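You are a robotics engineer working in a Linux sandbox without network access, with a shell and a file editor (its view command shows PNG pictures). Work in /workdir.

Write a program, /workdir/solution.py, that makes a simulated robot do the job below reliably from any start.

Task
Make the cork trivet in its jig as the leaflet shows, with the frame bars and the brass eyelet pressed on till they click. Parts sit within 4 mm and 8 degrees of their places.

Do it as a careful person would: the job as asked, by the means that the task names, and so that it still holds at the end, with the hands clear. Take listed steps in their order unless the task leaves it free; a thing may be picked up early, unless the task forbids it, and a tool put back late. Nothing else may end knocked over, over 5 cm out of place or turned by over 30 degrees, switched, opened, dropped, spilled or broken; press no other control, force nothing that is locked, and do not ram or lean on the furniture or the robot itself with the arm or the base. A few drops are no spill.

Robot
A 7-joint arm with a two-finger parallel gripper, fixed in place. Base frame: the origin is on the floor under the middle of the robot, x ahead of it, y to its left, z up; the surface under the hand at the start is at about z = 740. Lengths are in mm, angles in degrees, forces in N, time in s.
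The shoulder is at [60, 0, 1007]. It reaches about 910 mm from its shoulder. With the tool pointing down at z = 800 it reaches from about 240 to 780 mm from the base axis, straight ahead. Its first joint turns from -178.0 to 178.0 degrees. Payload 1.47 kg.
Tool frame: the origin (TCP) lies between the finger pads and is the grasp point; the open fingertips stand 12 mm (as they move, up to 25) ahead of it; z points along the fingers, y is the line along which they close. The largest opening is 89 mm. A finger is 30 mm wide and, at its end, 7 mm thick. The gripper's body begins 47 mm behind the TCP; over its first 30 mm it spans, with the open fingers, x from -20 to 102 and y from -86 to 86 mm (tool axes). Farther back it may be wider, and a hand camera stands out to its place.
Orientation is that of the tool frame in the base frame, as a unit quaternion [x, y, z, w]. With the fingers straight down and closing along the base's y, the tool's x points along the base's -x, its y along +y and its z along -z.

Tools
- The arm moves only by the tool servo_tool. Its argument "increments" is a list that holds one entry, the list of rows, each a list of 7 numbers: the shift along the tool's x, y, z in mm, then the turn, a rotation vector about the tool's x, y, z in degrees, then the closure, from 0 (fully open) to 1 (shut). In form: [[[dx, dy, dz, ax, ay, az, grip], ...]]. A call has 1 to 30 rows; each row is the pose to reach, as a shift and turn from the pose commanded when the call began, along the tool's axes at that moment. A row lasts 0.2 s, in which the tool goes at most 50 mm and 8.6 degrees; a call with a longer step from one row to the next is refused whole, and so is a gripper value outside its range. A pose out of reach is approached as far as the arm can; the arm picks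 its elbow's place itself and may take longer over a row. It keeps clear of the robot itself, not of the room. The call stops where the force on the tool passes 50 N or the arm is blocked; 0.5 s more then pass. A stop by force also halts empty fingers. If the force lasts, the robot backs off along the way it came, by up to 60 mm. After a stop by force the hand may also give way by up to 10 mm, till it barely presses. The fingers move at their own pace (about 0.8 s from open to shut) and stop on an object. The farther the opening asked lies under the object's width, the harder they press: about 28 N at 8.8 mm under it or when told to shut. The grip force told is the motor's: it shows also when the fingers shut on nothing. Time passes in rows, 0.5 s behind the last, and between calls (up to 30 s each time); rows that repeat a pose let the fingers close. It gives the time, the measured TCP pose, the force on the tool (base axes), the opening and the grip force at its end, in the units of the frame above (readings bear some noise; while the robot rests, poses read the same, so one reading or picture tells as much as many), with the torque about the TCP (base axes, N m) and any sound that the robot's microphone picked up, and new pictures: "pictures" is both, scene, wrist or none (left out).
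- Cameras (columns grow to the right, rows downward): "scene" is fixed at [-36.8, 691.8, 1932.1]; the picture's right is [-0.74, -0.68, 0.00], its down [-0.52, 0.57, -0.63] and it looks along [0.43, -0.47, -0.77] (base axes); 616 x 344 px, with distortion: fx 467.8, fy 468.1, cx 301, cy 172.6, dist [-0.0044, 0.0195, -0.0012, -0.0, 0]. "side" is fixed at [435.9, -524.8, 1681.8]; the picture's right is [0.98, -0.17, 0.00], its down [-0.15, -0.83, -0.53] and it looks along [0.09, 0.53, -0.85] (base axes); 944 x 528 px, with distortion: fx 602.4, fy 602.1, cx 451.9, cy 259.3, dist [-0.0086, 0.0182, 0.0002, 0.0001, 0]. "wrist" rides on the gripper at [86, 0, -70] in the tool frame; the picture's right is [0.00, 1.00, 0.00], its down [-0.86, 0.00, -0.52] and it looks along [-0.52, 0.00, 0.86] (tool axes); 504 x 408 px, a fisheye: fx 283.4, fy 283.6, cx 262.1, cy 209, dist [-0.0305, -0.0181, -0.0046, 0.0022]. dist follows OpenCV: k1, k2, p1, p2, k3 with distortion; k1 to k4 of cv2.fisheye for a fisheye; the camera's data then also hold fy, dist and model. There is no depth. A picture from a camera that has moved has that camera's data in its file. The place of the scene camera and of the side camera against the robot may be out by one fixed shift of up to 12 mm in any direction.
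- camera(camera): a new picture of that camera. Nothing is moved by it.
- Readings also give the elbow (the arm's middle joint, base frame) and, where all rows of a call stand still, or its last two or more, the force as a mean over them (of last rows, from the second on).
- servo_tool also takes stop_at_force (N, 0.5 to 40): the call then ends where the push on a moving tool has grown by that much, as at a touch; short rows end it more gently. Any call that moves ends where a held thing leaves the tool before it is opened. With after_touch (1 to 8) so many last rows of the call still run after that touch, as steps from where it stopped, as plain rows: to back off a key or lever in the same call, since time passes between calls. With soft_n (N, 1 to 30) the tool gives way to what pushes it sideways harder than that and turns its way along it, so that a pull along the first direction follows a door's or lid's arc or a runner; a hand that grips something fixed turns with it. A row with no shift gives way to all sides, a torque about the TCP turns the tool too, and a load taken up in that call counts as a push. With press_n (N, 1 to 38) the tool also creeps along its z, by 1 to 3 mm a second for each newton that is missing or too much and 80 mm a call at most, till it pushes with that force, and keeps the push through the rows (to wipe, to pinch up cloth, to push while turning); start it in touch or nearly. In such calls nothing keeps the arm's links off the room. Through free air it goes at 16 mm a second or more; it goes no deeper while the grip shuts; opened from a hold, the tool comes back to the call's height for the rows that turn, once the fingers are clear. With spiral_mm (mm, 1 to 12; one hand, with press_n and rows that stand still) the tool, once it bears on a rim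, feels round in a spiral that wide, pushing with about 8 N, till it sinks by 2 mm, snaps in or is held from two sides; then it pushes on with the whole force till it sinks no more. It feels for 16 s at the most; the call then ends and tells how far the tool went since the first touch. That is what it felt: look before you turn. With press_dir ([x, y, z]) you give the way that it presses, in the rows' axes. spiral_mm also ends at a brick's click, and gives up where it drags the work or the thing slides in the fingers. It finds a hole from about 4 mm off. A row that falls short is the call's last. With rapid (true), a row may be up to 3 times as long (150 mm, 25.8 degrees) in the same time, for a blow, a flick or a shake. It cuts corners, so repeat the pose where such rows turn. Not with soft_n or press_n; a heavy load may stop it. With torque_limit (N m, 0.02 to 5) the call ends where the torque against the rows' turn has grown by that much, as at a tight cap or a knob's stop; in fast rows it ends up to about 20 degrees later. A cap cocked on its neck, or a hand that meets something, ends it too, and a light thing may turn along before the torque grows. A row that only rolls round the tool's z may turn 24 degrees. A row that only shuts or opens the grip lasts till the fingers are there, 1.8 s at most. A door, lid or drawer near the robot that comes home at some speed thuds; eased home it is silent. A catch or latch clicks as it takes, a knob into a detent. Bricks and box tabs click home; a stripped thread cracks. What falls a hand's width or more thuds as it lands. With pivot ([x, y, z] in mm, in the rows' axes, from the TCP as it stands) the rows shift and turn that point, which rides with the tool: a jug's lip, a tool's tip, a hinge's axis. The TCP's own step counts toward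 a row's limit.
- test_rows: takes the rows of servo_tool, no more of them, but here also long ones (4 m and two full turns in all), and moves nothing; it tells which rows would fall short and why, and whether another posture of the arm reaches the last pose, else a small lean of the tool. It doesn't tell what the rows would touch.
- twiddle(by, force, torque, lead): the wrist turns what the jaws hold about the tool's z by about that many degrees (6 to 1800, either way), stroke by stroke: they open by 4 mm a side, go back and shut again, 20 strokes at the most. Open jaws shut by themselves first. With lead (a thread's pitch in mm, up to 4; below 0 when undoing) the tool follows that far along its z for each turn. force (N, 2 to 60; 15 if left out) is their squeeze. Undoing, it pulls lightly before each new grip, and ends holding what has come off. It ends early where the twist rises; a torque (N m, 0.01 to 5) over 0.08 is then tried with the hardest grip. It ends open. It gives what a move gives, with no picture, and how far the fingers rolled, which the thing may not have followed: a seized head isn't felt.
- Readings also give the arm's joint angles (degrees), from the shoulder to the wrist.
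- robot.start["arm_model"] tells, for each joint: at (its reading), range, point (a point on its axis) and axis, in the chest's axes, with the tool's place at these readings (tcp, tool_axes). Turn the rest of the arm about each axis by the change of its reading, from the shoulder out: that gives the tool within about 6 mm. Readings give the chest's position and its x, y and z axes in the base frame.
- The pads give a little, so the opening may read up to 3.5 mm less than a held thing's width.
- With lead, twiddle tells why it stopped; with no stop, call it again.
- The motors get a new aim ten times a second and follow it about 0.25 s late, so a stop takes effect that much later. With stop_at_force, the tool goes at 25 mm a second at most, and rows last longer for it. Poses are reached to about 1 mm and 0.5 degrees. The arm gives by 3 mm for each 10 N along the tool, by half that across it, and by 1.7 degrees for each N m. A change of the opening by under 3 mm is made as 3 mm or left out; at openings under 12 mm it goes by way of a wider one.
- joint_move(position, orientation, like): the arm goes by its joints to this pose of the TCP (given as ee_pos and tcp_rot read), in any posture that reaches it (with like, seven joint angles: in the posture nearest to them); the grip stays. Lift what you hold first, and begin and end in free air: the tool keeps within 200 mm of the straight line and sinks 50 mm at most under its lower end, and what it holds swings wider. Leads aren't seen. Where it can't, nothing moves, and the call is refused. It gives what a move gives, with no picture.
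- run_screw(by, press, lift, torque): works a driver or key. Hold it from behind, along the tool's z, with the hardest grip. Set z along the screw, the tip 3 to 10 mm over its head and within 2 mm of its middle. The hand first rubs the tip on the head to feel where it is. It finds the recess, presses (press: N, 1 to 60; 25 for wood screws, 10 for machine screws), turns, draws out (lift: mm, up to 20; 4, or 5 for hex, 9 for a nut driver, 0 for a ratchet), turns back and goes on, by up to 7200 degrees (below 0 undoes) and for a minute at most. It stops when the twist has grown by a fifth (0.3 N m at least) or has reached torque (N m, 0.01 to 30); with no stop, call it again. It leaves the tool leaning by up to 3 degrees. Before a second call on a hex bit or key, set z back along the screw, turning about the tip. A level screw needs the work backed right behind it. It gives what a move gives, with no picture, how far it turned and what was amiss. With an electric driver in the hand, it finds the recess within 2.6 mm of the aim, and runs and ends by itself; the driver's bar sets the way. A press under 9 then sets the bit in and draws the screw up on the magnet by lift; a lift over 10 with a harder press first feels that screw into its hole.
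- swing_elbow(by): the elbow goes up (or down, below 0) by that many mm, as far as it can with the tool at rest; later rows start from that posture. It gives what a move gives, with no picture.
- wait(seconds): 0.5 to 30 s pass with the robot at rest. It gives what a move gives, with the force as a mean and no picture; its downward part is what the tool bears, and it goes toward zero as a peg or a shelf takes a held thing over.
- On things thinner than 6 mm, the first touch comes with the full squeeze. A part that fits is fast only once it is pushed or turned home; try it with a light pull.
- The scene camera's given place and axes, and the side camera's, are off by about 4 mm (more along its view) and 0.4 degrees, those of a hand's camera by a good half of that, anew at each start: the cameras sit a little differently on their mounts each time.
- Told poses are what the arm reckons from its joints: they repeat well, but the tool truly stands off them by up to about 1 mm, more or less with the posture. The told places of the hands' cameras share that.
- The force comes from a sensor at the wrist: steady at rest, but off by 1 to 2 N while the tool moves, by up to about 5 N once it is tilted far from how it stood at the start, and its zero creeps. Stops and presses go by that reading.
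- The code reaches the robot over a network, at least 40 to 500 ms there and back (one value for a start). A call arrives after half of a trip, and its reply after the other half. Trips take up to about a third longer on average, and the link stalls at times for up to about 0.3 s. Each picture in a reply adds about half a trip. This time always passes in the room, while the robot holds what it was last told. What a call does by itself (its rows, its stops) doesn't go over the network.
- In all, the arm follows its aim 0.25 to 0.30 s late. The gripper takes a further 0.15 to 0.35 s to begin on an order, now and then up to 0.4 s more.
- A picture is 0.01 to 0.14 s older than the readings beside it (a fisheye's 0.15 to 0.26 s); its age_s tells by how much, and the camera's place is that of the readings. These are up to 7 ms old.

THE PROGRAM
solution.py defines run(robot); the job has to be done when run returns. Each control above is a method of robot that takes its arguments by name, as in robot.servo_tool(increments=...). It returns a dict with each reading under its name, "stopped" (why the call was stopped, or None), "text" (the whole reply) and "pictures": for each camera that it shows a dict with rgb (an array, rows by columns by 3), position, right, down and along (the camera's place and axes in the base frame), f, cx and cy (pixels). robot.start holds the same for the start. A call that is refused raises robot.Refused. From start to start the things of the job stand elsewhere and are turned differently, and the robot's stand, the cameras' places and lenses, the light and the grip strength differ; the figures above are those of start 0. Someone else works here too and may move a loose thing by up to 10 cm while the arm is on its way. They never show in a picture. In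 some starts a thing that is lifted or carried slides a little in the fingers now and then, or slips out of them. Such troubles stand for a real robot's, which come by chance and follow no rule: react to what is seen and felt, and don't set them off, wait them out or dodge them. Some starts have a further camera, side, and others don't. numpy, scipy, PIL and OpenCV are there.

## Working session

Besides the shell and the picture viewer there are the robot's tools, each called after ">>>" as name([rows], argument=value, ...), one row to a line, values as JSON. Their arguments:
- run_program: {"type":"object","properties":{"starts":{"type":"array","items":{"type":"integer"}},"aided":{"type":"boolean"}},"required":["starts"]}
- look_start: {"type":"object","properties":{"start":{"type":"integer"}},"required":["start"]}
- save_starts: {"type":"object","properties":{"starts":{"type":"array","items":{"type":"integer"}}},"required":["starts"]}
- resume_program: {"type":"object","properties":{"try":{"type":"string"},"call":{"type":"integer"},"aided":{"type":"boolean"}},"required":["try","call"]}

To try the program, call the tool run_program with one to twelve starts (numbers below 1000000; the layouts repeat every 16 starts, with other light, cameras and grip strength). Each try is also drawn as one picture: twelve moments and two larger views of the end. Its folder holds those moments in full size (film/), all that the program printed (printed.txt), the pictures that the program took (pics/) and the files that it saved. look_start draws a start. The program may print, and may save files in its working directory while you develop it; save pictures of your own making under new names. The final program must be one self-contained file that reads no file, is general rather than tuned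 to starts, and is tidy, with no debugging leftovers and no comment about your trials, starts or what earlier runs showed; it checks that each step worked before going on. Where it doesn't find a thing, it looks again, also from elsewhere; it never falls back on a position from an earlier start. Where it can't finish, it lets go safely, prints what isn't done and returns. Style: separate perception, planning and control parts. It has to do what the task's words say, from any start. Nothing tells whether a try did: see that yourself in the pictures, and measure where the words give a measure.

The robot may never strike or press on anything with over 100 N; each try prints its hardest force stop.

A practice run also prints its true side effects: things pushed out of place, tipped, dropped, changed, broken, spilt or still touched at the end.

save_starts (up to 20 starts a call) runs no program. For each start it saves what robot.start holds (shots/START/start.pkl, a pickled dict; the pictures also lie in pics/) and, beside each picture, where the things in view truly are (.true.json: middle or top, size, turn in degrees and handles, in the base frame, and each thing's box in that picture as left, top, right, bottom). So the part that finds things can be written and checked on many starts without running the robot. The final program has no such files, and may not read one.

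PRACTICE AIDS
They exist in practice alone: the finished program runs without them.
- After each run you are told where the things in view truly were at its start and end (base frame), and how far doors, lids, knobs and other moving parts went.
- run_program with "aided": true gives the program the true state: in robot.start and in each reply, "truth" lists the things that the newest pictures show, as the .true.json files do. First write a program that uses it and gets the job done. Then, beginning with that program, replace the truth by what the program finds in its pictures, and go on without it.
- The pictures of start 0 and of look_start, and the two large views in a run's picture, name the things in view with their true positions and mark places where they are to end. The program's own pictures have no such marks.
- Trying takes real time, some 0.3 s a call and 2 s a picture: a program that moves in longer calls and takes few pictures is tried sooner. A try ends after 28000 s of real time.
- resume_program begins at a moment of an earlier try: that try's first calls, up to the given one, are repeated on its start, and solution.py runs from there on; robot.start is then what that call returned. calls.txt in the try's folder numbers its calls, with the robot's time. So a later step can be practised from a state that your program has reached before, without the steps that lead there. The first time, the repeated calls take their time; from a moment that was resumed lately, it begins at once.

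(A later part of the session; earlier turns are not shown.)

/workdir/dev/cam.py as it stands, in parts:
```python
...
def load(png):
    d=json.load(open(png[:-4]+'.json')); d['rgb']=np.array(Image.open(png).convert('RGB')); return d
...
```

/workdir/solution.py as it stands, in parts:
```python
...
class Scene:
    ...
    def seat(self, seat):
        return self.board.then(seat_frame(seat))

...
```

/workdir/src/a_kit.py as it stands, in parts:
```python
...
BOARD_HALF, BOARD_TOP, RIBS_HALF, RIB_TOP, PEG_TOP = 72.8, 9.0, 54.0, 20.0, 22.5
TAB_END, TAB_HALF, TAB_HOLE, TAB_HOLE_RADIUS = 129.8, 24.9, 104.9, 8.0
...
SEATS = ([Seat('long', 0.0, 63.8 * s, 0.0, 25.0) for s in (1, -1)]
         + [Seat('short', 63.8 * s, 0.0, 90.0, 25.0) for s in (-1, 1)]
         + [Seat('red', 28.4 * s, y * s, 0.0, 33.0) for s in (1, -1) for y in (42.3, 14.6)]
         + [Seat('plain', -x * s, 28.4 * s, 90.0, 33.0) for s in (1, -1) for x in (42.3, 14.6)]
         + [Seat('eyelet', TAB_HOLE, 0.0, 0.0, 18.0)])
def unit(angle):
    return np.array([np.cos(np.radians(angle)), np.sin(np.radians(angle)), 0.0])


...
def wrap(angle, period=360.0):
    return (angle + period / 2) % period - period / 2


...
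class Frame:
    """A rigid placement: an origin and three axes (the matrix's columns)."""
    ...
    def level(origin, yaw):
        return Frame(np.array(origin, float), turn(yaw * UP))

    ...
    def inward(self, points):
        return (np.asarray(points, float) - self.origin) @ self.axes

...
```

>>> run_program(starts=[1600,1601,1602,1603,1604,1605,1606,1607])

```text
start 1600: the program ran to its end; ended at 628 s after 260 calls; force stops 0; side effects: none; picture: runs/023_start1600/film.png
truly, at the start (base frame, mm): red stained cork middle [508.0, -202.0, 752.0], turned -104.0 degrees; red stained cork middle [621.0, -288.0, 752.0], turned -99.0 degrees; red stained cork middle [674.0, -277.0, 752.0], turned -89.0 degrees; red stained cork middle [758.0, -127.0, 752.0], turned -115.0 degrees; plain cork middle [435.0, -281.0, 752.0], turned -96.0 degrees; plain cork middle [632.0, -194.0, 752.0], turned -89.0 degrees; plain cork middle [692.0, -188.0, 752.0], turned -60.0 degrees; plain cork middle [724.0, -311.0, 752.0], turned -81.0 degrees; long frame bar middle [413.0, 38.0, 748.0], turned -87.0 degrees; short frame bar middle [398.0, 281.0, 748.0], turned -23.0 degrees; long frame bar middle [620.0, 247.0, 748.0], turned 148.0 degrees; short frame bar middle [713.0, 432.0, 748.0], turned -108.0 degrees; brass eyelet middle [717.0, 152.0, 748.0], turned 49.0 degrees
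truly, at the end (base frame, mm): red stained cork middle [655.0, -8.0, 761.0], turned -88.0 degrees; red stained cork middle [624.0, 48.0, 761.0], turned -88.0 degrees; red stained cork middle [596.0, 46.0, 761.0], turned -88.0 degrees; red stained cork middle [683.0, -7.0, 761.0], turned 92.0 degrees; plain cork middle [614.0, -24.0, 761.0], turned -178.0 degrees; plain cork middle [667.0, 62.0, 761.0], turned 2.0 degrees; plain cork middle [666.0, 34.0, 761.0], turned 2.0 degrees; plain cork middle [612.0, 4.0, 761.0], turned -178.0 degrees; long frame bar middle [703.0, 21.0, 757.0], turned 92.0 degrees; short frame bar middle [637.0, 83.0, 757.0], turned -88.0 degrees; long frame bar middle [575.0, 17.0, 757.0], turned 92.0 degrees; short frame bar middle [641.0, -45.0, 757.0], turned -88.0 degrees; brass eyelet middle [643.0, -86.0, 750.0], turned 38.0 degrees; trivet board middle [640.0, -10.0, 751.0], turned -88.0 degrees
Trying again: the long bar has slipped.
The trivet is made.

start 1601: the program ran to its end; ended at 811 s after 326 calls; force stops 0; side effects: none; picture: runs/023_start1601/film.png
truly, at the start (base frame, mm): red stained cork middle [493.0, -215.0, 752.0], turned -130.0 degrees; red stained cork middle [596.0, -436.0, 752.0], turned -109.0 degrees; red stained cork middle [661.0, -464.0, 752.0], turned -95.0 degrees; red stained cork middle [749.0, -300.0, 752.0], turned -111.0 degrees; plain cork middle [395.0, -343.0, 752.0], turned -108.0 degrees; plain cork middle [596.0, -357.0, 752.0], turned -59.0 degrees; plain cork middle [593.0, -280.0, 752.0], turned -106.0 degrees; plain cork middle [714.0, -481.0, 752.0], turned -111.0 degrees; long frame bar middle [423.0, -32.0, 748.0], turned -138.0 degrees; short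 frame bar middle [727.0, 240.0, 748.0], turned -42.0 degrees; long frame bar middle [680.0, 56.0, 748.0], turned -23.0 degrees; short frame bar middle [629.0, 279.0, 748.0], turned 142.0 degrees; brass eyelet middle [607.0, 192.0, 748.0], turned 164.0 degrees; trivet board middle [655.0, -141.0, 751.0], turned -98.0 degrees
truly, at the end (base frame, mm): red stained cork middle [696.0, -147.0, 761.0], turned -98.0 degrees; red stained cork middle [669.0, -143.0, 761.0], turned -98.0 degrees; red stained cork middle [647.0, -84.0, 761.0], turned -98.0 degrees; red stained cork middle [621.0, -79.0, 761.0], turned -98.0 degrees; plain cork middle [625.0, -151.0, 761.0], turned 172.0 degrees; plain cork middle [688.0, -103.0, 761.0], turned 172.0 degrees; plain cork middle [691.0, -75.0, 761.0], turned -8.0 degrees; plain cork middle [629.0, -123.0, 761.0], turned 172.0 degrees; long frame bar middle [595.0, -104.0, 757.0], turned 82.0 degrees; short frame bar middle [667.0, -49.0, 757.0], turned -98.0 degrees; long frame bar middle [722.0, -122.0, 757.0], turned -98.0 degrees; short frame bar middle [649.0, -176.0, 757.0], turned 82.0 degrees; brass eyelet middle [643.0, -217.0, 750.0], turned -58.0 degrees; trivet board middle [654.0, -141.0, 751.0], turned -98.0 degrees
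Trying again: the long bar is not where it was seen.
Trying again: the plain cork has slipped.
Trying again: the eyelet has slipped.
The trivet is made.

start 1602: the program ran to its end; ended at 540 s after 221 calls; force stops 0; side effects: none; picture: runs/023_start1602/film.png
truly, at the start (base frame, mm): red stained cork middle [517.0, -214.0, 752.0], turned -83.0 degrees; red stained cork middle [621.0, -316.0, 752.0], turned -108.0 degrees; red stained cork middle [688.0, -319.0, 752.0], turned -83.0 degrees; red stained cork middle [748.0, -234.0, 752.0], turned -75.0 degrees; plain cork middle [563.0, -382.0, 752.0], turned -83.0 degrees; plain cork middle [486.0, -142.0, 752.0], turned -80.0 degrees; plain cork middle [621.0, -236.0, 752.0], turned -83.0 degrees; plain cork middle [757.0, -327.0, 752.0], turned -92.0 degrees; long frame bar middle [596.0, 108.0, 748.0], turned -7.0 degrees; short frame bar middle [728.0, 232.0, 748.0], turned 73.0 degrees; long frame bar middle [462.0, 377.0, 748.0], turned 25.0 degrees; short frame bar middle [471.0, -1.0, 748.0], turned -34.0 degrees; brass eyelet middle [453.0, 225.0, 748.0], turned 80.0 degrees
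truly, at the end (base frame, mm): red stained cork middle [679.0, -46.0, 761.0], turned -88.0 degrees; red stained cork middle [652.0, -48.0, 761.0], turned -88.0 degrees; red stained cork middle [593.0, 10.0, 761.0], turned -88.0 degrees; red stained cork middle [621.0, 9.0, 761.0], turned 92.0 degrees; plain cork middle [611.0, -61.0, 761.0], turned -178.0 degrees; plain cork middle [664.0, 25.0, 761.0], turned 2.0 degrees; plain cork middle [665.0, -3.0, 761.0], turned -178.0 degrees; plain cork middle [607.0, -34.0, 761.0], turned 1.0 degrees; long frame bar middle [700.0, -17.0, 757.0], turned -88.0 degrees; short frame bar middle [638.0, -82.0, 757.0], turned 91.0 degrees; long frame bar middle [572.0, -20.0, 757.0], turned -88.0 degrees; short frame bar middle [635.0, 46.0, 757.0], turned -88.0 degrees; brass eyelet middle [639.0, -123.0, 750.0], turned 48.0 degrees; trivet board middle [637.0, -47.0, 751.0], turned -88.0 degrees
The trivet is made.

start 1603: the program ran to its end; ended at 585 s after 253 calls; force stops 0; side effects: none; picture: runs/023_start1603/film.png
truly, at the start (base frame, mm): red stained cork middle [485.0, -29.0, 752.0], turned -57.0 degrees; red stained cork middle [651.0, -208.0, 752.0], turned -62.0 degrees; red stained cork middle [716.0, -193.0, 752.0], turned -89.0 degrees; red stained cork middle [808.0, -44.0, 752.0], turned -112.0 degrees; plain cork middle [550.0, -248.0, 752.0], turned -56.0 degrees; plain cork middle [636.0, -123.0, 752.0], turned -102.0 degrees; plain cork middle [700.0, -86.0, 752.0], turned -73.0 degrees; plain cork middle [887.0, -51.0, 752.0], turned -80.0 degrees; long frame bar middle [410.0, 131.0, 748.0], turned -45.0 degrees; short frame bar middle [576.0, 456.0, 748.0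], turned 105.0 degrees; long frame bar middle [657.0, 277.0, 748.0], turned -129.0 degrees; short frame bar middle [771.0, 173.0, 748.0], turned -162.0 degrees; brass eyelet middle [553.0, 220.0, 748.0], turned 125.0 degrees
truly, at the end (base frame, mm): red stained cork middle [696.0, 87.0, 761.0], turned -86.0 degrees; red stained cork middle [607.0, 139.0, 761.0], turned -86.0 degrees; red stained cork middle [668.0, 87.0, 761.0], turned -86.0 degrees; red stained cork middle [635.0, 141.0, 761.0], turned -86.0 degrees; plain cork middle [625.0, 70.0, 761.0], turned 4.0 degrees; plain cork middle [678.0, 130.0, 761.0], turned 4.0 degrees; plain cork middle [676.0, 158.0, 761.0], turned 4.0 degrees; plain cork middle [624.0, 97.0, 761.0], turned 4.0 degrees; long frame bar middle [587.0, 109.0, 757.0], turned 94.0 degrees; short frame bar middle [647.0, 177.0, 757.0], turned 94.0 degrees; long frame bar middle [715.0, 118.0, 757.0], turned -86.0 degrees; short frame bar middle [655.0, 50.0, 757.0], turned -86.0 degrees; brass eyelet middle [658.0, 9.0, 750.0], turned 102.0 degrees; trivet board middle [653.0, 85.0, 751.0], turned -86.0 degrees
Trying again: the short bar is not where it was seen.
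The trivet is made.

start 1604: the program ran to its end; ended at 593 s after 247 calls; force stops 0; side effects: none; picture: runs/023_start1604/film.png
truly, at the start (base frame, mm): red stained cork middle [421.0, -236.0, 752.0], turned -88.0 degrees; red stained cork middle [456.0, -397.0, 752.0], turned -85.0 degrees; red stained cork middle [579.0, -415.0, 752.0], turned -131.0 degrees; red stained cork middle [750.0, -315.0, 752.0], turned -82.0 degrees; plain cork middle [475.0, -295.0, 752.0], turned -109.0 degrees; plain cork middle [565.0, -341.0, 752.0], turned -93.0 degrees; plain cork middle [650.0, -321.0, 752.0], turned -102.0 degrees; plain cork middle [781.0, -454.0, 752.0], turned -142.0 degrees; long frame bar middle [772.0, 155.0, 748.0], turned -100.0 degrees; short frame bar middle [665.0, -22.0, 748.0], turned -108.0 degrees; long frame bar middle [513.0, -155.0, 748.0], turned -107.0 degrees; short frame bar middle [517.0, 125.0, 748.0], turned 0.0 degrees; brass eyelet middle [545.0, -46.0, 748.0], turned 176.0 degrees
truly, at the end (base frame, mm): red stained cork middle [707.0, -172.0, 761.0], turned -101.0 degrees; red stained cork middle [636.0, -101.0, 761.0], turned -102.0 degrees; red stained cork middle [680.0, -167.0, 761.0], turned -102.0 degrees; red stained cork middle [663.0, -107.0, 761.0], turned -102.0 degrees; plain cork middle [636.0, -172.0, 761.0], turned 168.0 degrees; plain cork middle [702.0, -128.0, 761.0], turned -13.0 degrees; plain cork middle [710.0, -101.0, 761.0], turned -12.0 degrees; plain cork middle [639.0, -145.0, 761.0], turned 168.0 degrees; long frame bar middle [609.0, -123.0, 757.0], turned 78.0 degrees; short frame bar middle [685.0, -74.0, 757.0], turned -102.0 degrees; long frame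 bar middle [734.0, -150.0, 757.0], turned -102.0 degrees; short frame bar middle [658.0, -199.0, 757.0], turned -102.0 degrees; brass eyelet middle [649.0, -239.0, 750.0], turned 168.0 degrees; trivet board middle [665.0, -164.0, 751.0], turned -102.0 degrees
Trying again: the plain cork has slipped.
The trivet is made.

start 1605: the program ran to its end; ended at 579 s after 230 calls; force stops 0; side effects: none; picture: runs/023_start1605/film.png
truly, at the start (base frame, mm): red stained cork middle [498.0, -122.0, 752.0], turned -95.0 degrees; red stained cork middle [501.0, -297.0, 752.0], turned -99.0 degrees; red stained cork middle [635.0, -312.0, 752.0], turned -84.0 degrees; red stained cork middle [742.0, -211.0, 752.0], turned -100.0 degrees; plain cork middle [446.0, -204.0, 752.0], turned -81.0 degrees; plain cork middle [567.0, -156.0, 752.0], turned -95.0 degrees; plain cork middle [693.0, -232.0, 752.0], turned -93.0 degrees; plain cork middle [761.0, -304.0, 752.0], turned -100.0 degrees; long frame bar middle [749.0, 338.0, 748.0], turned -143.0 degrees; short frame bar middle [422.0, 155.0, 748.0], turned 7.0 degrees; long frame bar middle [628.0, 175.0, 748.0], turned -32.0 degrees; short frame bar middle [539.0, 371.0, 748.0], turned 72.0 degrees; brass eyelet middle [604.0, 303.0, 748.0], turned 76.0 degrees; trivet board middle [641.0, -11.0, 751.0], turned -89.0 degrees
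truly, at the end (base frame, mm): red stained cork middle [682.0, -8.0, 761.0], turned -89.0 degrees; red stained cork middle [596.0, 46.0, 761.0], turned -89.0 degrees; red stained cork middle [655.0, -10.0, 761.0], turned -89.0 degrees; red stained cork middle [624.0, 46.0, 761.0], turned -88.0 degrees; plain cork middle [612.0, -25.0, 761.0], turned -177.0 degrees; plain cork middle [668.0, 61.0, 761.0], turned 2.0 degrees; plain cork middle [669.0, 33.0, 761.0], turned 1.0 degrees; plain cork middle [613.0, 2.0, 761.0], turned -179.0 degrees; long frame bar middle [575.0, 17.0, 757.0], turned -89.0 degrees; short frame bar middle [638.0, 82.0, 757.0], turned -89.0 degrees; long frame bar middle [703.0, 20.0, 757.0], turned 91.0 degrees; short frame bar middle [641.0, -46.0, 757.0], turned 92.0 degrees; brass eyelet middle [642.0, -87.0, 750.0], turned 26.0 degrees; trivet board middle [640.0, -10.0, 751.0], turned -89.0 degrees
The trivet is made.

start 1606: the program ran to its end; ended at 787 s after 285 calls; force stops 0; side effects: none; picture: runs/023_start1606/film.png
truly, at the start (base frame, mm): red stained cork middle [535.0, -25.0, 752.0], turned -58.0 degrees; red stained cork middle [688.0, -171.0, 752.0], turned -54.0 degrees; red stained cork middle [759.0, -145.0, 752.0], turned -99.0 degrees; red stained cork middle [802.0, 32.0, 752.0], turned -79.0 degrees; plain cork middle [592.0, -156.0, 752.0], turned -53.0 degrees; plain cork middle [596.0, -42.0, 752.0], turned -83.0 degrees; plain cork middle [724.0, -46.0, 752.0], turned -66.0 degrees; plain cork middle [854.0, -103.0, 752.0], turned -74.0 degrees; long frame bar middle [523.0, 296.0, 748.0], turned 83.0 degrees; short frame bar middle [382.0, 457.0, 748.0], turned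 -21.0 degrees; long frame bar middle [766.0, 156.0, 748.0], turned -79.0 degrees; short frame bar middle [688.0, 401.0, 748.0], turned 24.0 degrees; brass eyelet middle [654.0, 334.0, 748.0], turned 101.0 degrees
truly, at the end (base frame, mm): red stained cork middle [699.0, 136.0, 761.0], turned -77.0 degrees; red stained cork middle [603.0, 172.0, 761.0], turned -76.0 degrees; red stained cork middle [672.0, 130.0, 761.0], turned -77.0 degrees; red stained cork middle [631.0, 176.0, 761.0], turned -76.0 degrees; plain cork middle [633.0, 104.0, 761.0], turned -166.0 degrees; plain cork middle [670.0, 201.0, 761.0], turned 13.0 degrees; plain cork middle [675.0, 173.0, 761.0], turned 13.0 degrees; plain cork middle [625.0, 132.0, 761.0], turned -167.0 degrees; long frame bar middle [714.0, 168.0, 757.0], turned 103.0 degrees; short frame bar middle [637.0, 215.0, 757.0], turned -77.0 degrees; long frame bar middle [589.0, 138.0, 757.0], turned -77.0 degrees; short frame bar middle [666.0, 90.0, 757.0], turned -76.0 degrees; brass eyelet middle [676.0, 51.0, 750.0], turned 71.0 degrees; trivet board middle [658.0, 125.0, 751.0], turned -77.0 degrees
Trying again: the long bar is not where it was seen.
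Trying again: the red cork has slipped.
Trying again: the red cork has slipped.
The trivet is made.

start 1607: the program ran to its end; ended at 655 s after 249 calls; force stops 0; side effects: none; picture: runs/023_start1607/film.png
truly, at the start (base frame, mm): red stained cork middle [459.0, -238.0, 752.0], turned -83.0 degrees; red stained cork middle [543.0, -357.0, 752.0], turned -91.0 degrees; red stained cork middle [621.0, -345.0, 752.0], turned -74.0 degrees; red stained cork middle [702.0, -274.0, 752.0], turned -100.0 degrees; plain cork middle [488.0, -327.0, 752.0], turned -94.0 degrees; plain cork middle [579.0, -254.0, 752.0], turned -72.0 degrees; plain cork middle [647.0, -232.0, 752.0], turned -84.0 degrees; plain cork middle [687.0, -357.0, 752.0], turned -93.0 degrees; long frame bar middle [449.0, 96.0, 748.0], turned 84.0 degrees; short frame bar middle [749.0, 191.0, 748.0], turned 81.0 degrees; long frame bar middle [792.0, 380.0, 748.0], turned -166.0 degrees; short frame bar middle [612.0, 95.0, 748.0], turned -87.0 degrees; brass eyelet middle [695.0, 142.0, 748.0], turned -64.0 degrees; trivet board middle [623.0, -53.0, 751.0], turned -96.0 degrees
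truly, at the end (base frame, mm): red stained cork middle [637.0, -56.0, 761.0], turned -95.0 degrees; red stained cork middle [615.0, 5.0, 761.0], turned -96.0 degrees; red stained cork middle [587.0, 8.0, 761.0], turned -96.0 degrees; red stained cork middle [665.0, -59.0, 761.0], turned 84.0 degrees; plain cork middle [594.0, -64.0, 761.0], turned 174.0 degrees; plain cork middle [656.0, -13.0, 761.0], turned -6.0 degrees; plain cork middle [660.0, 14.0, 761.0], turned -6.0 degrees; plain cork middle [597.0, -36.0, 761.0], turned 174.0 degrees; long frame bar middle [690.0, -31.0, 757.0], turned 84.0 degrees; short frame bar middle [619.0, -88.0, 757.0], turned 84.0 degrees; long frame bar middle [562.0, -18.0, 757.0], turned -96.0 degrees; short frame bar middle [633.0, 39.0, 757.0], turned -96.0 degrees; brass eyelet middle [615.0, -129.0, 750.0], turned -95.0 degrees; trivet board middle [623.0, -53.0, 751.0], turned -96.0 degrees
Trying again: the long bar has slipped.
Trying again: the long bar has slipped.
The trivet is made.
```

>>> run_program(starts=[1608,1609,1610,1611,1612,1613,1614,1615])

```text
start 1608: the program ran to its end; ended at 591 s after 235 calls; force stops 0; side effects: none; picture: runs/024_start1608/film.png
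truly, at the start (base frame, mm): red stained cork middle [467.0, -274.0, 752.0], turned -110.0 degrees; red stained cork middle [556.0, -342.0, 752.0], turned -104.0 degrees; red stained cork middle [681.0, -442.0, 752.0], turned -75.0 degrees; red stained cork middle [742.0, -299.0, 752.0], turned -103.0 degrees; plain cork middle [535.0, -436.0, 752.0], turned -92.0 degrees; plain cork middle [525.0, -246.0, 752.0], turned -105.0 degrees; plain cork middle [689.0, -288.0, 752.0], turned -83.0 degrees; plain cork middle [745.0, -454.0, 752.0], turned -79.0 degrees; long frame bar middle [474.0, -81.0, 748.0], turned 18.0 degrees; short frame bar middle [517.0, 27.0, 748.0], turned -12.0 degrees; long frame bar middle [676.0, 139.0, 748.0], turned -6.0 degrees; short frame bar middle [728.0, 217.0, 748.0], turned -103.0 degrees; brass eyelet middle [685.0, 78.0, 748.0], turned 73.0 degrees; trivet board middle [648.0, -134.0, 751.0], turned -92.0 degrees
truly, at the end (base frame, mm): red stained cork middle [691.0, -136.0, 761.0], turned -92.0 degrees; red stained cork middle [663.0, -136.0, 761.0], turned -93.0 degrees; red stained cork middle [635.0, -78.0, 761.0], turned 89.0 degrees; red stained cork middle [608.0, -75.0, 761.0], turned 88.0 degrees; plain cork middle [619.0, -146.0, 761.0], turned 178.0 degrees; plain cork middle [679.0, -64.0, 761.0], turned 178.0 degrees; plain cork middle [676.0, -92.0, 761.0], turned 178.0 degrees; plain cork middle [619.0, -118.0, 761.0], turned -2.0 degrees; long frame bar middle [713.0, -107.0, 757.0], turned -92.0 degrees; short frame bar middle [651.0, -41.0, 757.0], turned -92.0 degrees; long frame bar middle [585.0, -103.0, 757.0], turned -92.0 degrees; short frame bar middle [647.0, -169.0, 757.0], turned -92.0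 degrees; brass eyelet middle [646.0, -210.0, 750.0], turned 55.0 degrees; trivet board middle [648.0, -134.0, 751.0], turned -92.0 degrees
The trivet is made.

start 1609: the program ran to its end; ended at 574 s after 224 calls; force stops 0; side effects: none; picture: runs/024_start1609/film.png
truly, at the start (base frame, mm): red stained cork middle [365.0, -284.0, 752.0], turned -170.0 degrees; red stained cork middle [290.0, -565.0, 752.0], turned -166.0 degrees; red stained cork middle [353.0, -461.0, 752.0], turned 177.0 degrees; red stained cork middle [451.0, -606.0, 752.0], turned -145.0 degrees; plain cork middle [294.0, -427.0, 752.0], turned -154.0 degrees; plain cork middle [416.0, -390.0, 752.0], turned -159.0 degrees; plain cork middle [380.0, -574.0, 752.0], turned -140.0 degrees; plain cork middle [312.0, -670.0, 752.0], turned 170.0 degrees; long frame bar middle [850.0, -80.0, 748.0], turned -120.0 degrees; short frame bar middle [665.0, -349.0, 748.0], turned -163.0 degrees; long frame bar middle [742.0, -229.0, 748.0], turned 6.0 degrees; short frame bar middle [462.0, -226.0, 748.0], turned 71.0 degrees; brass eyelet middle [728.0, -121.0, 748.0], turned 51.0 degrees
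truly, at the end (base frame, mm): red stained cork middle [574.0, -368.0, 761.0], turned -145.0 degrees; red stained cork middle [589.0, -391.0, 761.0], turned -145.0 degrees; red stained cork middle [559.0, -448.0, 761.0], turned -145.0 degrees; red stained cork middle [574.0, -470.0, 761.0], turned -145.0 degrees; plain cork middle [523.0, -421.0, 761.0], turned -55.0 degrees; plain cork middle [624.0, -418.0, 761.0], turned -55.0 degrees; plain cork middle [602.0, -436.0, 761.0], turned -55.0 degrees; plain cork middle [546.0, -405.0, 761.0], turned -56.0 degrees; long frame bar middle [537.0, -367.0, 757.0], turned -145.0 degrees; short frame bar middle [626.0, -383.0, 757.0], turned -145.0 degrees; long frame bar middle [610.0, -472.0, 757.0], turned 35.0 degrees; short frame bar middle [521.0, -456.0, 757.0], turned 35.0 degrees; brass eyelet middle [487.0, -479.0, 750.0], turned 14.0 degrees; trivet board middle [550.0, -436.0, 751.0], turned -145.0 degrees
The trivet is made.

start 1610: the program ran to its end; ended at 523 s after 216 calls; force stops 0; side effects: none; picture: runs/024_start1610/film.png
truly, at the start (base frame, mm): red stained cork middle [503.0, -189.0, 752.0], turned -119.0 degrees; red stained cork middle [564.0, -321.0, 752.0], turned -116.0 degrees; red stained cork middle [619.0, -331.0, 752.0], turned -97.0 degrees; red stained cork middle [739.0, -173.0, 752.0], turned -70.0 degrees; plain cork middle [504.0, -267.0, 752.0], turned -71.0 degrees; plain cork middle [577.0, -193.0, 752.0], turned -122.0 degrees; plain cork middle [678.0, -253.0, 752.0], turned -79.0 degrees; plain cork middle [670.0, -354.0, 752.0], turned -100.0 degrees; long frame bar middle [530.0, 190.0, 748.0], turned 88.0 degrees; short frame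 bar middle [728.0, 255.0, 748.0], turned -98.0 degrees; long frame bar middle [783.0, -30.0, 748.0], turned -113.0 degrees; short frame bar middle [560.0, 300.0, 748.0], turned 71.0 degrees; brass eyelet middle [746.0, 85.0, 748.0], turned -28.0 degrees
truly, at the end (base frame, mm): red stained cork middle [656.0, -36.0, 761.0], turned -98.0 degrees; red stained cork middle [607.0, 26.0, 761.0], turned -98.0 degrees; red stained cork middle [634.0, 24.0, 761.0], turned -96.0 degrees; red stained cork middle [683.0, -42.0, 761.0], turned 82.0 degrees; plain cork middle [610.0, -45.0, 761.0], turned -8.0 degrees; plain cork middle [681.0, 31.0, 761.0], turned -8.0 degrees; plain cork middle [674.0, 4.0, 761.0], turned -8.0 degrees; plain cork middle [614.0, -17.0, 761.0], turned -8.0 degrees; long frame bar middle [581.0, 2.0, 757.0], turned 82.0 degrees; short frame bar middle [653.0, 56.0, 757.0], turned -98.0 degrees; long frame bar middle [708.0, -16.0, 757.0], turned -98.0 degrees; short frame bar middle [636.0, -70.0, 757.0], turned 82.0 degrees; brass eyelet middle [630.0, -111.0, 750.0], turned -47.0 degrees; trivet board middle [641.0, -35.0, 751.0], turned -98.0 degrees
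The trivet is made.

start 1611: the program ran to its end; ended at 571 s after 245 calls; force stops 0; side effects: none; picture: runs/024_start1611/film.png
truly, at the start (base frame, mm): red stained cork middle [505.0, -210.0, 752.0], turned -126.0 degrees; red stained cork middle [562.0, -346.0, 752.0], turned -95.0 degrees; red stained cork middle [648.0, -333.0, 752.0], turned -109.0 degrees; red stained cork middle [751.0, -207.0, 752.0], turned -103.0 degrees; plain cork middle [414.0, -250.0, 752.0], turned -126.0 degrees; plain cork middle [581.0, -218.0, 752.0], turned -66.0 degrees; plain cork middle [679.0, -249.0, 752.0], turned -100.0 degrees; plain cork middle [721.0, -315.0, 752.0], turned -141.0 degrees; long frame bar middle [850.0, 315.0, 748.0], turned -163.0 degrees; short frame bar middle [630.0, 329.0, 748.0], turned -5.0 degrees; long frame bar middle [777.0, 146.0, 748.0], turned 90.0 degrees; short frame bar middle [557.0, -10.0, 748.0], turned 146.0 degrees; brass eyelet middle [682.0, 189.0, 748.0], turned 81.0 degrees; trivet board middle [683.0, -48.0, 751.0], turned -104.0 degrees
truly, at the end (base frame, mm): red stained cork middle [725.0, -57.0, 761.0], turned -105.0 degrees; red stained cork middle [657.0, 17.0, 761.0], turned -104.0 degrees; red stained cork middle [698.0, -51.0, 761.0], turned -105.0 degrees; red stained cork middle [683.0, 10.0, 761.0], turned -105.0 degrees; plain cork middle [651.0, -54.0, 761.0], turned -14.0 degrees; plain cork middle [729.0, 13.0, 761.0], turned -15.0 degrees; plain cork middle [721.0, -14.0, 761.0], turned -15.0 degrees; plain cork middle [659.0, -27.0, 761.0], turned -15.0 degrees; long frame bar middle [629.0, -4.0, 757.0], turned -105.0 degrees; short frame bar middle [674.0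, -82.0, 757.0], turned -104.0 degrees; long frame bar middle [752.0, -37.0, 757.0], turned 75.0 degrees; short frame bar middle [707.0, 41.0, 757.0], turned 76.0 degrees; brass eyelet middle [664.0, -122.0, 750.0], turned 57.0 degrees; trivet board middle [683.0, -48.0, 751.0], turned -105.0 degrees
The trivet is made.

start 1612: the program ran to its end; ended at 546 s after 223 calls; force stops 0; side effects: none; picture: runs/024_start1612/film.png
truly, at the start (base frame, mm): red stained cork middle [408.0, 119.0, 752.0], turned -87.0 degrees; red stained cork middle [603.0, -58.0, 752.0], turned -91.0 degrees; red stained cork middle [796.0, -56.0, 752.0], turned -90.0 degrees; red stained cork middle [731.0, 36.0, 752.0], turned -93.0 degrees; plain cork middle [440.0, -47.0, 752.0], turned -102.0 degrees; plain cork middle [516.0, 107.0, 752.0], turned -88.0 degrees; plain cork middle [593.0, 15.0, 752.0], turned -92.0 degrees; plain cork middle [747.0, -94.0, 752.0], turned -95.0 degrees; long frame bar middle [695.0, 403.0, 748.0], turned -170.0 degrees; short frame bar middle [570.0, 413.0, 748.0], turned -11.0 degrees; long frame bar middle [611.0, 557.0, 748.0], turned 119.0 degrees; short frame bar middle [397.0, 529.0, 748.0], turned -55.0 degrees; brass eyelet middle [516.0, 167.0, 748.0], turned 108.0 degrees; trivet board middle [627.0, 213.0, 751.0], turned -86.0 degrees
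truly, at the end (base frame, mm): red stained cork middle [643.0, 214.0, 761.0], turned -85.0 degrees; red stained cork middle [581.0, 268.0, 761.0], turned -86.0 degrees; red stained cork middle [609.0, 268.0, 761.0], turned -84.0 degrees; red stained cork middle [671.0, 217.0, 761.0], turned -86.0 degrees; plain cork middle [602.0, 198.0, 761.0], turned 5.0 degrees; plain cork middle [652.0, 287.0, 761.0], turned 4.0 degrees; plain cork middle [652.0, 259.0, 761.0], turned 5.0 degrees; plain cork middle [600.0, 226.0, 761.0], turned 5.0 degrees; long frame bar middle [690.0, 247.0, 757.0], turned -86.0 degrees; short frame bar middle [621.0, 306.0, 757.0], turned -86.0 degrees; long frame bar middle [562.0, 237.0, 757.0], turned 94.0 degrees; short frame bar middle [631.0, 178.0, 757.0], turned -86.0 degrees; brass eyelet middle [634.0, 137.0, 750.0], turned 97.0 degrees; trivet board middle [628.0, 214.0, 751.0], turned -86.0 degrees
The trivet is made.

start 1613: the program ran to its end; ended at 609 s after 245 calls; force stops 0; side effects: none; picture: runs/024_start1613/film.png
truly, at the start (base frame, mm): red stained cork middle [515.0, -238.0, 752.0], turned -124.0 degrees; red stained cork middle [586.0, -357.0, 752.0], turned -95.0 degrees; red stained cork middle [667.0, -375.0, 752.0], turned -94.0 degrees; red stained cork middle [775.0, -310.0, 752.0], turned -105.0 degrees; plain cork middle [427.0, -322.0, 752.0], turned -84.0 degrees; plain cork middle [621.0, -268.0, 752.0], turned -96.0 degrees; plain cork middle [695.0, -264.0, 752.0], turned -106.0 degrees; plain cork middle [830.0, -390.0, 752.0], turned -107.0 degrees; long frame bar middle [520.0, -78.0, 748.0], turned -76.0 degrees; short frame bar middle [535.0, 71.0, 748.0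], turned 17.0 degrees; long frame bar middle [634.0, 327.0, 748.0], turned 119.0 degrees; short frame bar middle [841.0, 307.0, 748.0], turned 73.0 degrees; brass eyelet middle [646.0, 89.0, 748.0], turned 65.0 degrees
truly, at the end (base frame, mm): red stained cork middle [700.0, -104.0, 761.0], turned 86.0 degrees; red stained cork middle [673.0, -103.0, 761.0], turned -94.0 degrees; red stained cork middle [620.0, -43.0, 761.0], turned -94.0 degrees; red stained cork middle [649.0, -43.0, 761.0], turned 86.0 degrees; plain cork middle [629.0, -113.0, 761.0], turned 175.0 degrees; plain cork middle [688.0, -60.0, 761.0], turned 176.0 degrees; plain cork middle [692.0, -33.0, 761.0], turned -4.0 degrees; plain cork middle [631.0, -85.0, 761.0], turned 176.0 degrees; long frame bar middle [724.0, -77.0, 757.0], turned -94.0 degrees; short frame bar middle [665.0, -9.0, 757.0], turned 86.0 degrees; long frame bar middle [596.0, -68.0, 757.0], turned -94.0 degrees; short frame bar middle [656.0, -136.0, 757.0], turned 86.0 degrees; brass eyelet middle [653.0, -177.0, 750.0], turned 30.0 degrees; trivet board middle [658.0, -101.0, 751.0], turned -94.0 degrees
The trivet is made.

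start 1614: the program ran to its end; ended at 555 s after 236 calls; force stops 0; side effects: none; picture: runs/024_start1614/film.png
truly, at the start (base frame, mm): red stained cork middle [418.0, -202.0, 752.0], turned -60.0 degrees; red stained cork middle [426.0, -325.0, 752.0], turned -121.0 degrees; red stained cork middle [747.0, -323.0, 752.0], turned -96.0 degrees; red stained cork middle [680.0, -317.0, 752.0], turned -101.0 degrees; plain cork middle [558.0, -411.0, 752.0], turned -86.0 degrees; plain cork middle [527.0, -290.0, 752.0], turned -95.0 degrees; plain cork middle [592.0, -325.0, 752.0], turned -78.0 degrees; plain cork middle [644.0, -449.0, 752.0], turned -125.0 degrees; long frame bar middle [520.0, 77.0, 748.0], turned -166.0 degrees; short frame bar middle [716.0, 187.0, 748.0], turned -112.0 degrees; long frame bar middle [683.0, 67.0, 748.0], turned -60.0 degrees; short frame bar middle [800.0, 86.0, 748.0], turned -3.0 degrees; brass eyelet middle [505.0, -107.0, 748.0], turned -17.0 degrees; trivet board middle [620.0, -121.0, 751.0], turned -101.0 degrees
truly, at the end (base frame, mm): red stained cork middle [634.0, -124.0, 761.0], turned -101.0 degrees; red stained cork middle [590.0, -57.0, 761.0], turned -101.0 degrees; red stained cork middle [617.0, -62.0, 761.0], turned -101.0 degrees; red stained cork middle [662.0, -127.0, 761.0], turned -101.0 degrees; plain cork middle [590.0, -130.0, 761.0], turned 169.0 degrees; plain cork middle [662.0, -56.0, 761.0], turned -11.0 degrees; plain cork middle [655.0, -84.0, 761.0], turned -11.0 degrees; plain cork middle [595.0, -101.0, 761.0], turned -10.0 degrees; long frame bar middle [563.0, -81.0, 757.0], turned -101.0 degrees; short frame bar middle [638.0, -30.0, 757.0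], turned -100.0 degrees; long frame bar middle [688.0, -105.0, 757.0], turned 79.0 degrees; short frame bar middle [613.0, -156.0, 757.0], turned -101.0 degrees; brass eyelet middle [606.0, -196.0, 750.0], turned -11.0 degrees; trivet board middle [620.0, -121.0, 751.0], turned -101.0 degrees
The trivet is made.

start 1615: the program ran to its end; ended at 561 s after 250 calls; force stops 0; side effects: none; picture: runs/024_start1615/film.png
truly, at the start (base frame, mm): red stained cork middle [503.0, -93.0, 752.0], turned -120.0 degrees; red stained cork middle [589.0, -68.0, 752.0], turned -106.0 degrees; red stained cork middle [653.0, -206.0, 752.0], turned -119.0 degrees; red stained cork middle [789.0, -14.0, 752.0], turned -110.0 degrees; plain cork middle [572.0, -246.0, 752.0], turned -117.0 degrees; plain cork middle [662.0, -136.0, 752.0], turned -89.0 degrees; plain cork middle [741.0, -103.0, 752.0], turned -93.0 degrees; plain cork middle [806.0, -118.0, 752.0], turned -93.0 degrees; long frame bar middle [756.0, 276.0, 748.0], turned 44.0 degrees; short frame bar middle [576.0, 229.0, 748.0], turned -69.0 degrees; long frame bar middle [608.0, 458.0, 748.0], turned -30.0 degrees; short frame bar middle [511.0, 403.0, 748.0], turned -174.0 degrees; brass eyelet middle [527.0, 82.0, 748.0], turned -42.0 degrees; trivet board middle [666.0, 86.0, 751.0], turned -86.0 degrees
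truly, at the end (base frame, mm): red stained cork middle [680.0, 88.0, 761.0], turned -86.0 degrees; red stained cork middle [708.0, 90.0, 761.0], turned -86.0 degrees; red stained cork middle [619.0, 140.0, 761.0], turned -86.0 degrees; red stained cork middle [648.0, 141.0, 761.0], turned -86.0 degrees; plain cork middle [639.0, 70.0, 761.0], turned 4.0 degrees; plain cork middle [689.0, 131.0, 761.0], turned 4.0 degrees; plain cork middle [689.0, 158.0, 761.0], turned 4.0 degrees; plain cork middle [637.0, 98.0, 761.0], turned 4.0 degrees; long frame bar middle [600.0, 109.0, 757.0], turned 94.0 degrees; short frame bar middle [659.0, 178.0, 757.0], turned -86.0 degrees; long frame bar middle [727.0, 119.0, 757.0], turned 94.0 degrees; short frame bar middle [668.0, 50.0, 757.0], turned 94.0 degrees; brass eyelet middle [672.0, 9.0, 750.0], turned -51.0 degrees; trivet board middle [666.0, 86.0, 751.0], turned -86.0 degrees
Trying again: the long bar has slipped.
The trivet is made.
```

```bash
cd /workdir && cat > dev/final_check.py <<'E'
exec(open('/workdir/src/a_kit.py').read())
D={1600:"655 -8 -88 624 48 -88 596 46 -88 683 -7 92 614 -24 -178 667 62 2 666 34 2 612 4 -178 703 21 92 637 83 -88 575 17 92 641 -45 -88 643 -86 38 640 -10 -88",
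1601:"696 -147 -98 669 -143 -98 647 -84 -98 621 -79 -98 625 -151 172 688 -103 172 691 -75 -8 629 -123 172 595 -104 82 667 -49 -98 722 -122 -98 649 -176 82 643 -217 -58 654 -141 -98",
1602:"679 -46 -88 652 -48 -88 593 10 -88 621 9 92 611 -61 -178 664 25 2 665 -3 -178 607 -34 1 700 -17 -88 638 -82 91 572 -20 -88 635 46 -88 639 -123 48 637 -47 -88",
1603:"696 87 -86 607 139 -86 668 87 -86 635 141 -86 625 70 4 678 130 4 676 158 4 624 97 4 587 109 94 647 177 94 715 118 -86 655 50 -86 658 9 102 653 85 -86",
1604:"707 -172 -101 636 -101 -102 680 -167 -102 663 -107 -102 636 -172 168 702 -128 -13 710 -101 -12 639 -145 168 609 -123 78 685 -74 -102 734 -150 -102 658 -199 -102 649 -239 168 665 -164 -102",
1605:"682 -8 -89 596 46 -89 655 -10 -89 624 46 -88 612 -25 -177 668 61 2 669 33 1 613 2 -179 575 17 -89 638 82 -89 703 20 91 641 -46 92 642 -87 26 640 -10 -89",
1606:"699 136 -77 603 172 -76 672 130 -77 631 176 -76 633 104 -166 670 201 13 675 173 13 625 132 -167 714 168 103 637 215 -77 589 138 -77 666 90 -76 676 51 71 658 125 -77",
1607:"637 -56 -95 615 5 -96 587 8 -96 665 -59 84 594 -64 174 656 -13 -6 660 14 -6 597 -36 174 690 -31 84 619 -88 84 562 -18 -96 633 39 -96 615 -129 -95 623 -53 -96",
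1608:"691 -136 -92 663 -136 -93 635 -78 89 608 -75 88 619 -146 178 679 -64 178 676 -92 178 619 -118 -2 713 -107 -92 651 -41 -92 585 -103 -92 647 -169 -92 646 -210 55 648 -134 -92",
1609:"574 -368 -145 589 -391 -145 559 -448 -145 574 -470 -145 523 -421 -55 624 -418 -55 602 -436 -55 546 -405 -56 537 -367 -145 626 -383 -145 610 -472 35 521 -456 35 487 -479 14 550 -436 -145",
1610:"656 -36 -98 607 26 -98 634 24 -96 683 -42 82 610 -45 -8 681 31 -8 674 4 -8 614 -17 -8 581 2 82 653 56 -98 708 -16 -98 636 -70 82 630 -111 -47 641 -35 -98",
1611:"725 -57 -105 657 17 -104 698 -51 -105 683 10 -105 651 -54 -14 729 13 -15 721 -14 -15 659 -27 -15 629 -4 -105 674 -82 -104 752 -37 75 707 41 76 664 -122 57 683 -48 -105",
1612:"643 214 -85 581 268 -86 609 268 -84 671 217 -86 602 198 5 652 287 4 652 259 5 600 226 5 690 247 -86 621 306 -86 562 237 94 631 178 -86 634 137 97 628 214 -86",
1613:"700 -104 86 673 -103 -94 620 -43 -94 649 -43 86 629 -113 175 688 -60 176 692 -33 -4 631 -85 176 724 -77 -94 665 -9 86 596 -68 -94 656 -136 86 653 -177 30 658 -101 -94",
1614:"634 -124 -101 590 -57 -101 617 -62 -101 662 -127 -101 590 -130 169 662 -56 -11 655 -84 -11 595 -101 -10 563 -81 -101 638 -30 -100 688 -105 79 613 -156 -101 606 -196 -11 620 -121 -101",
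1615:"680 88 -86 708 90 -86 619 140 -86 648 141 -86 639 70 4 689 131 4 689 158 4 637 98 4 600 109 94 659 178 -86 727 119 94 668 50 94 672 9 -51 666 86 -86"}
kinds=['red']*4+['plain']*4+['long','short','long','short','eyelet']
for s,t in D.items():
    a=np.array(t.split(),float).reshape(-1,3); b=a[-1]
    B=Frame.level(np.r_[b[:2],0]-(TAB_END-BOARD_HALF)/2*unit(b[2]),b[2]); used=set(); E=[];A=[]
    for k,(x,y,w) in zip(kinds,a):
        p=B.inward([x,y,0]); seat=min((q for q in SEATS if q.kind==k),key=lambda q:np.hypot(q.x-p[0],q.y-p[1])); used.add(seat)
        E.append(np.hypot(seat.x-p[0],seat.y-p[1])); A.append(0 if k=='eyelet' else abs(wrap(w-b[2]-seat.yaw,180)))
    print(s,len(used),round(max(E),1),max(A),end=' | ')
E
python3 dev/final_check.py; echo; cmp solution.py runs/024_start1615/solution.py && echo same; ls runs/023_start1601/pics | head -4; python3 - <<'E'
import glob,cv2,json,numpy as np
T=[];X=[]
for d in sorted(glob.glob('/workdir/runs/02[34]_*')):
    f=sorted(glob.glob(d+'/pics/*wrist.png')); im=cv2.imread(f[-1])[40:380,90:430]; im=cv2.resize(im,(240,240)); cv2.putText(im,d[-4:],(4,16),0,.5,(0,255,255),1); T.append(im)
    if d[-4:] in('1601','1603','1606'):
        z=[json.load(open(p[:-3]+'json'))['position'][2] for p in f]
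        i=[i for i in range(14,len(z)) if z[i]>1100][0]
        im=cv2.resize(cv2.imread(f[i-3])[:,48:456],(240,240)); cv2.putText(im,d[-4:]+' close look',(4,16),0,.5,(0,255,255),1); X.append(im)
T+=X+[np.zeros_like(T[0])]
cv2.imwrite('/workdir/v.png',np.vstack([np.hstack(T[i:i+5]) for i in range(0,20,5)]))
E
```

```text
1600 13 2.1 90.0 | 1601 13 1.5 90.0 | 1602 13 2.1 90.0 | 1603 13 1.3 90.0 | 1604 13 2.5 90.0 | 1605 13 2.2 90.0 | 1606 13 2.2 90.0 | 1607 13 1.7 90.0 | 1608 13 1.9 90.0 | 1609 13 1.8 90.0 | 1610 13 2.0 90.0 | 1611 13 2.2 89.0 | 1612 13 1.8 90.0 | 1613 13 1.7 90.0 | 1614 13 2.0 90.0 | 1615 13 2.3 90.0 | 
same
000_scene.json
000_scene.png
000_side.json
000_side.png
```

View /workdir/v.png

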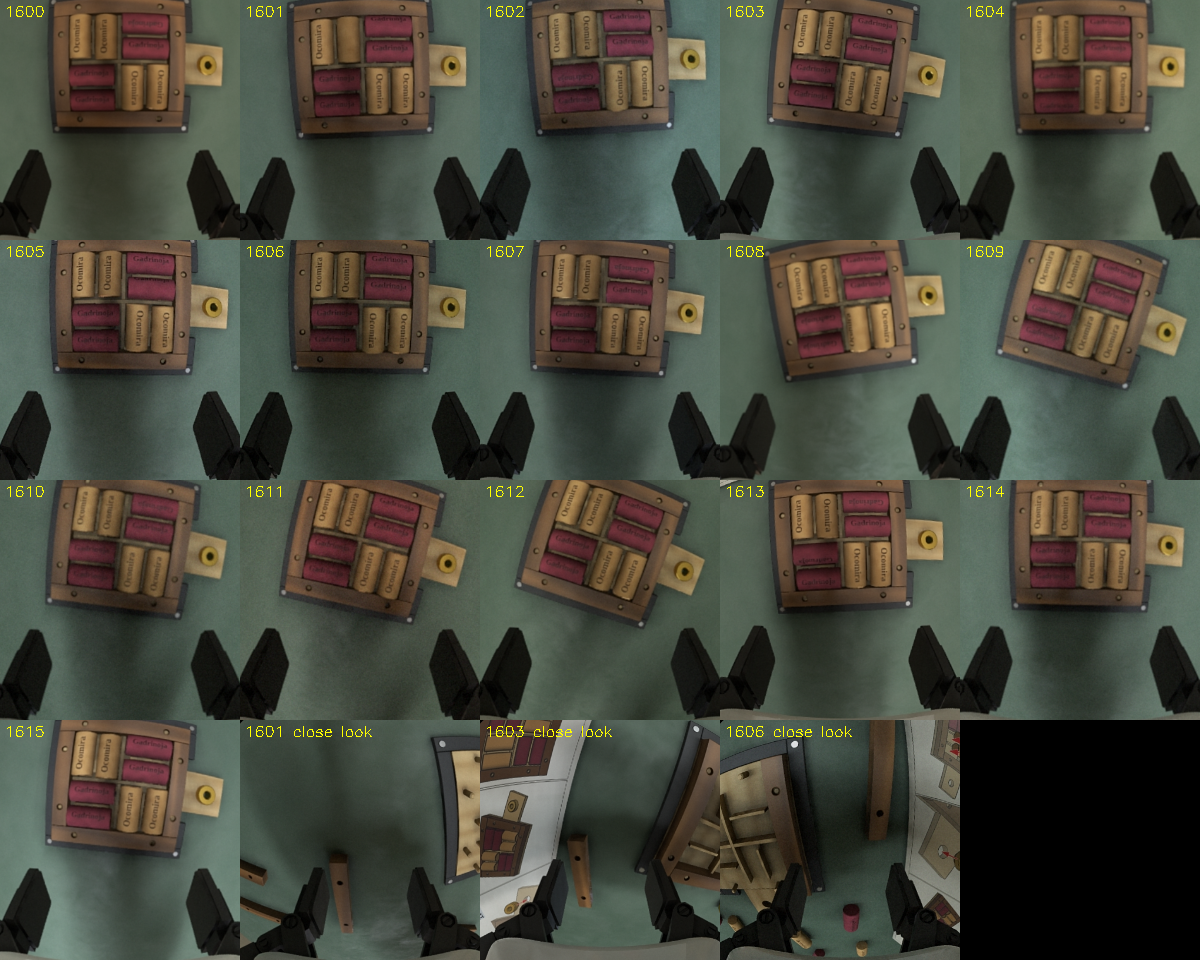

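```bash
cd /workdir && sed -i "s/wrap(w-b\[2\]-seat.yaw,180)/wrap(w+90*(k=='short')-b[2]-seat.yaw,180)/" dev/final_check.py && python3 dev/final_check.py; echo; cat runs/02[34]_*/printed.txt | sort | uniq -c; grep -l slipped runs/02[34]_*/printed.txt | wc -l; cmp solution.py bak/final1.py && echo final
```

```text
1600 13 2.1 0.0 | 1601 13 1.5 0.0 | 1602 13 2.1 1.0 | 1603 13 1.3 0.0 | 1604 13 2.5 1.0 | 1605 13 2.2 2.0 | 1606 13 2.2 1.0 | 1607 13 1.7 1.0 | 1608 13 1.9 1.0 | 1609 13 1.8 1.0 | 1610 13 2.0 2.0 | 1611 13 2.2 1.0 | 1612 13 1.8 2.0 | 1613 13 1.7 1.0 | 1614 13 2.0 1.0 | 1615 13 2.3 0.0 | 
     16 The trivet is made.
      1 Trying again: the eyelet has slipped.
      4 Trying again: the long bar has slipped.
      2 Trying again: the long bar is not where it was seen.
      2 Trying again: the plain cork has slipped.
      2 Trying again: the red cork has slipped.
      1 Trying again: the short bar is not where it was seen.
6
final
```

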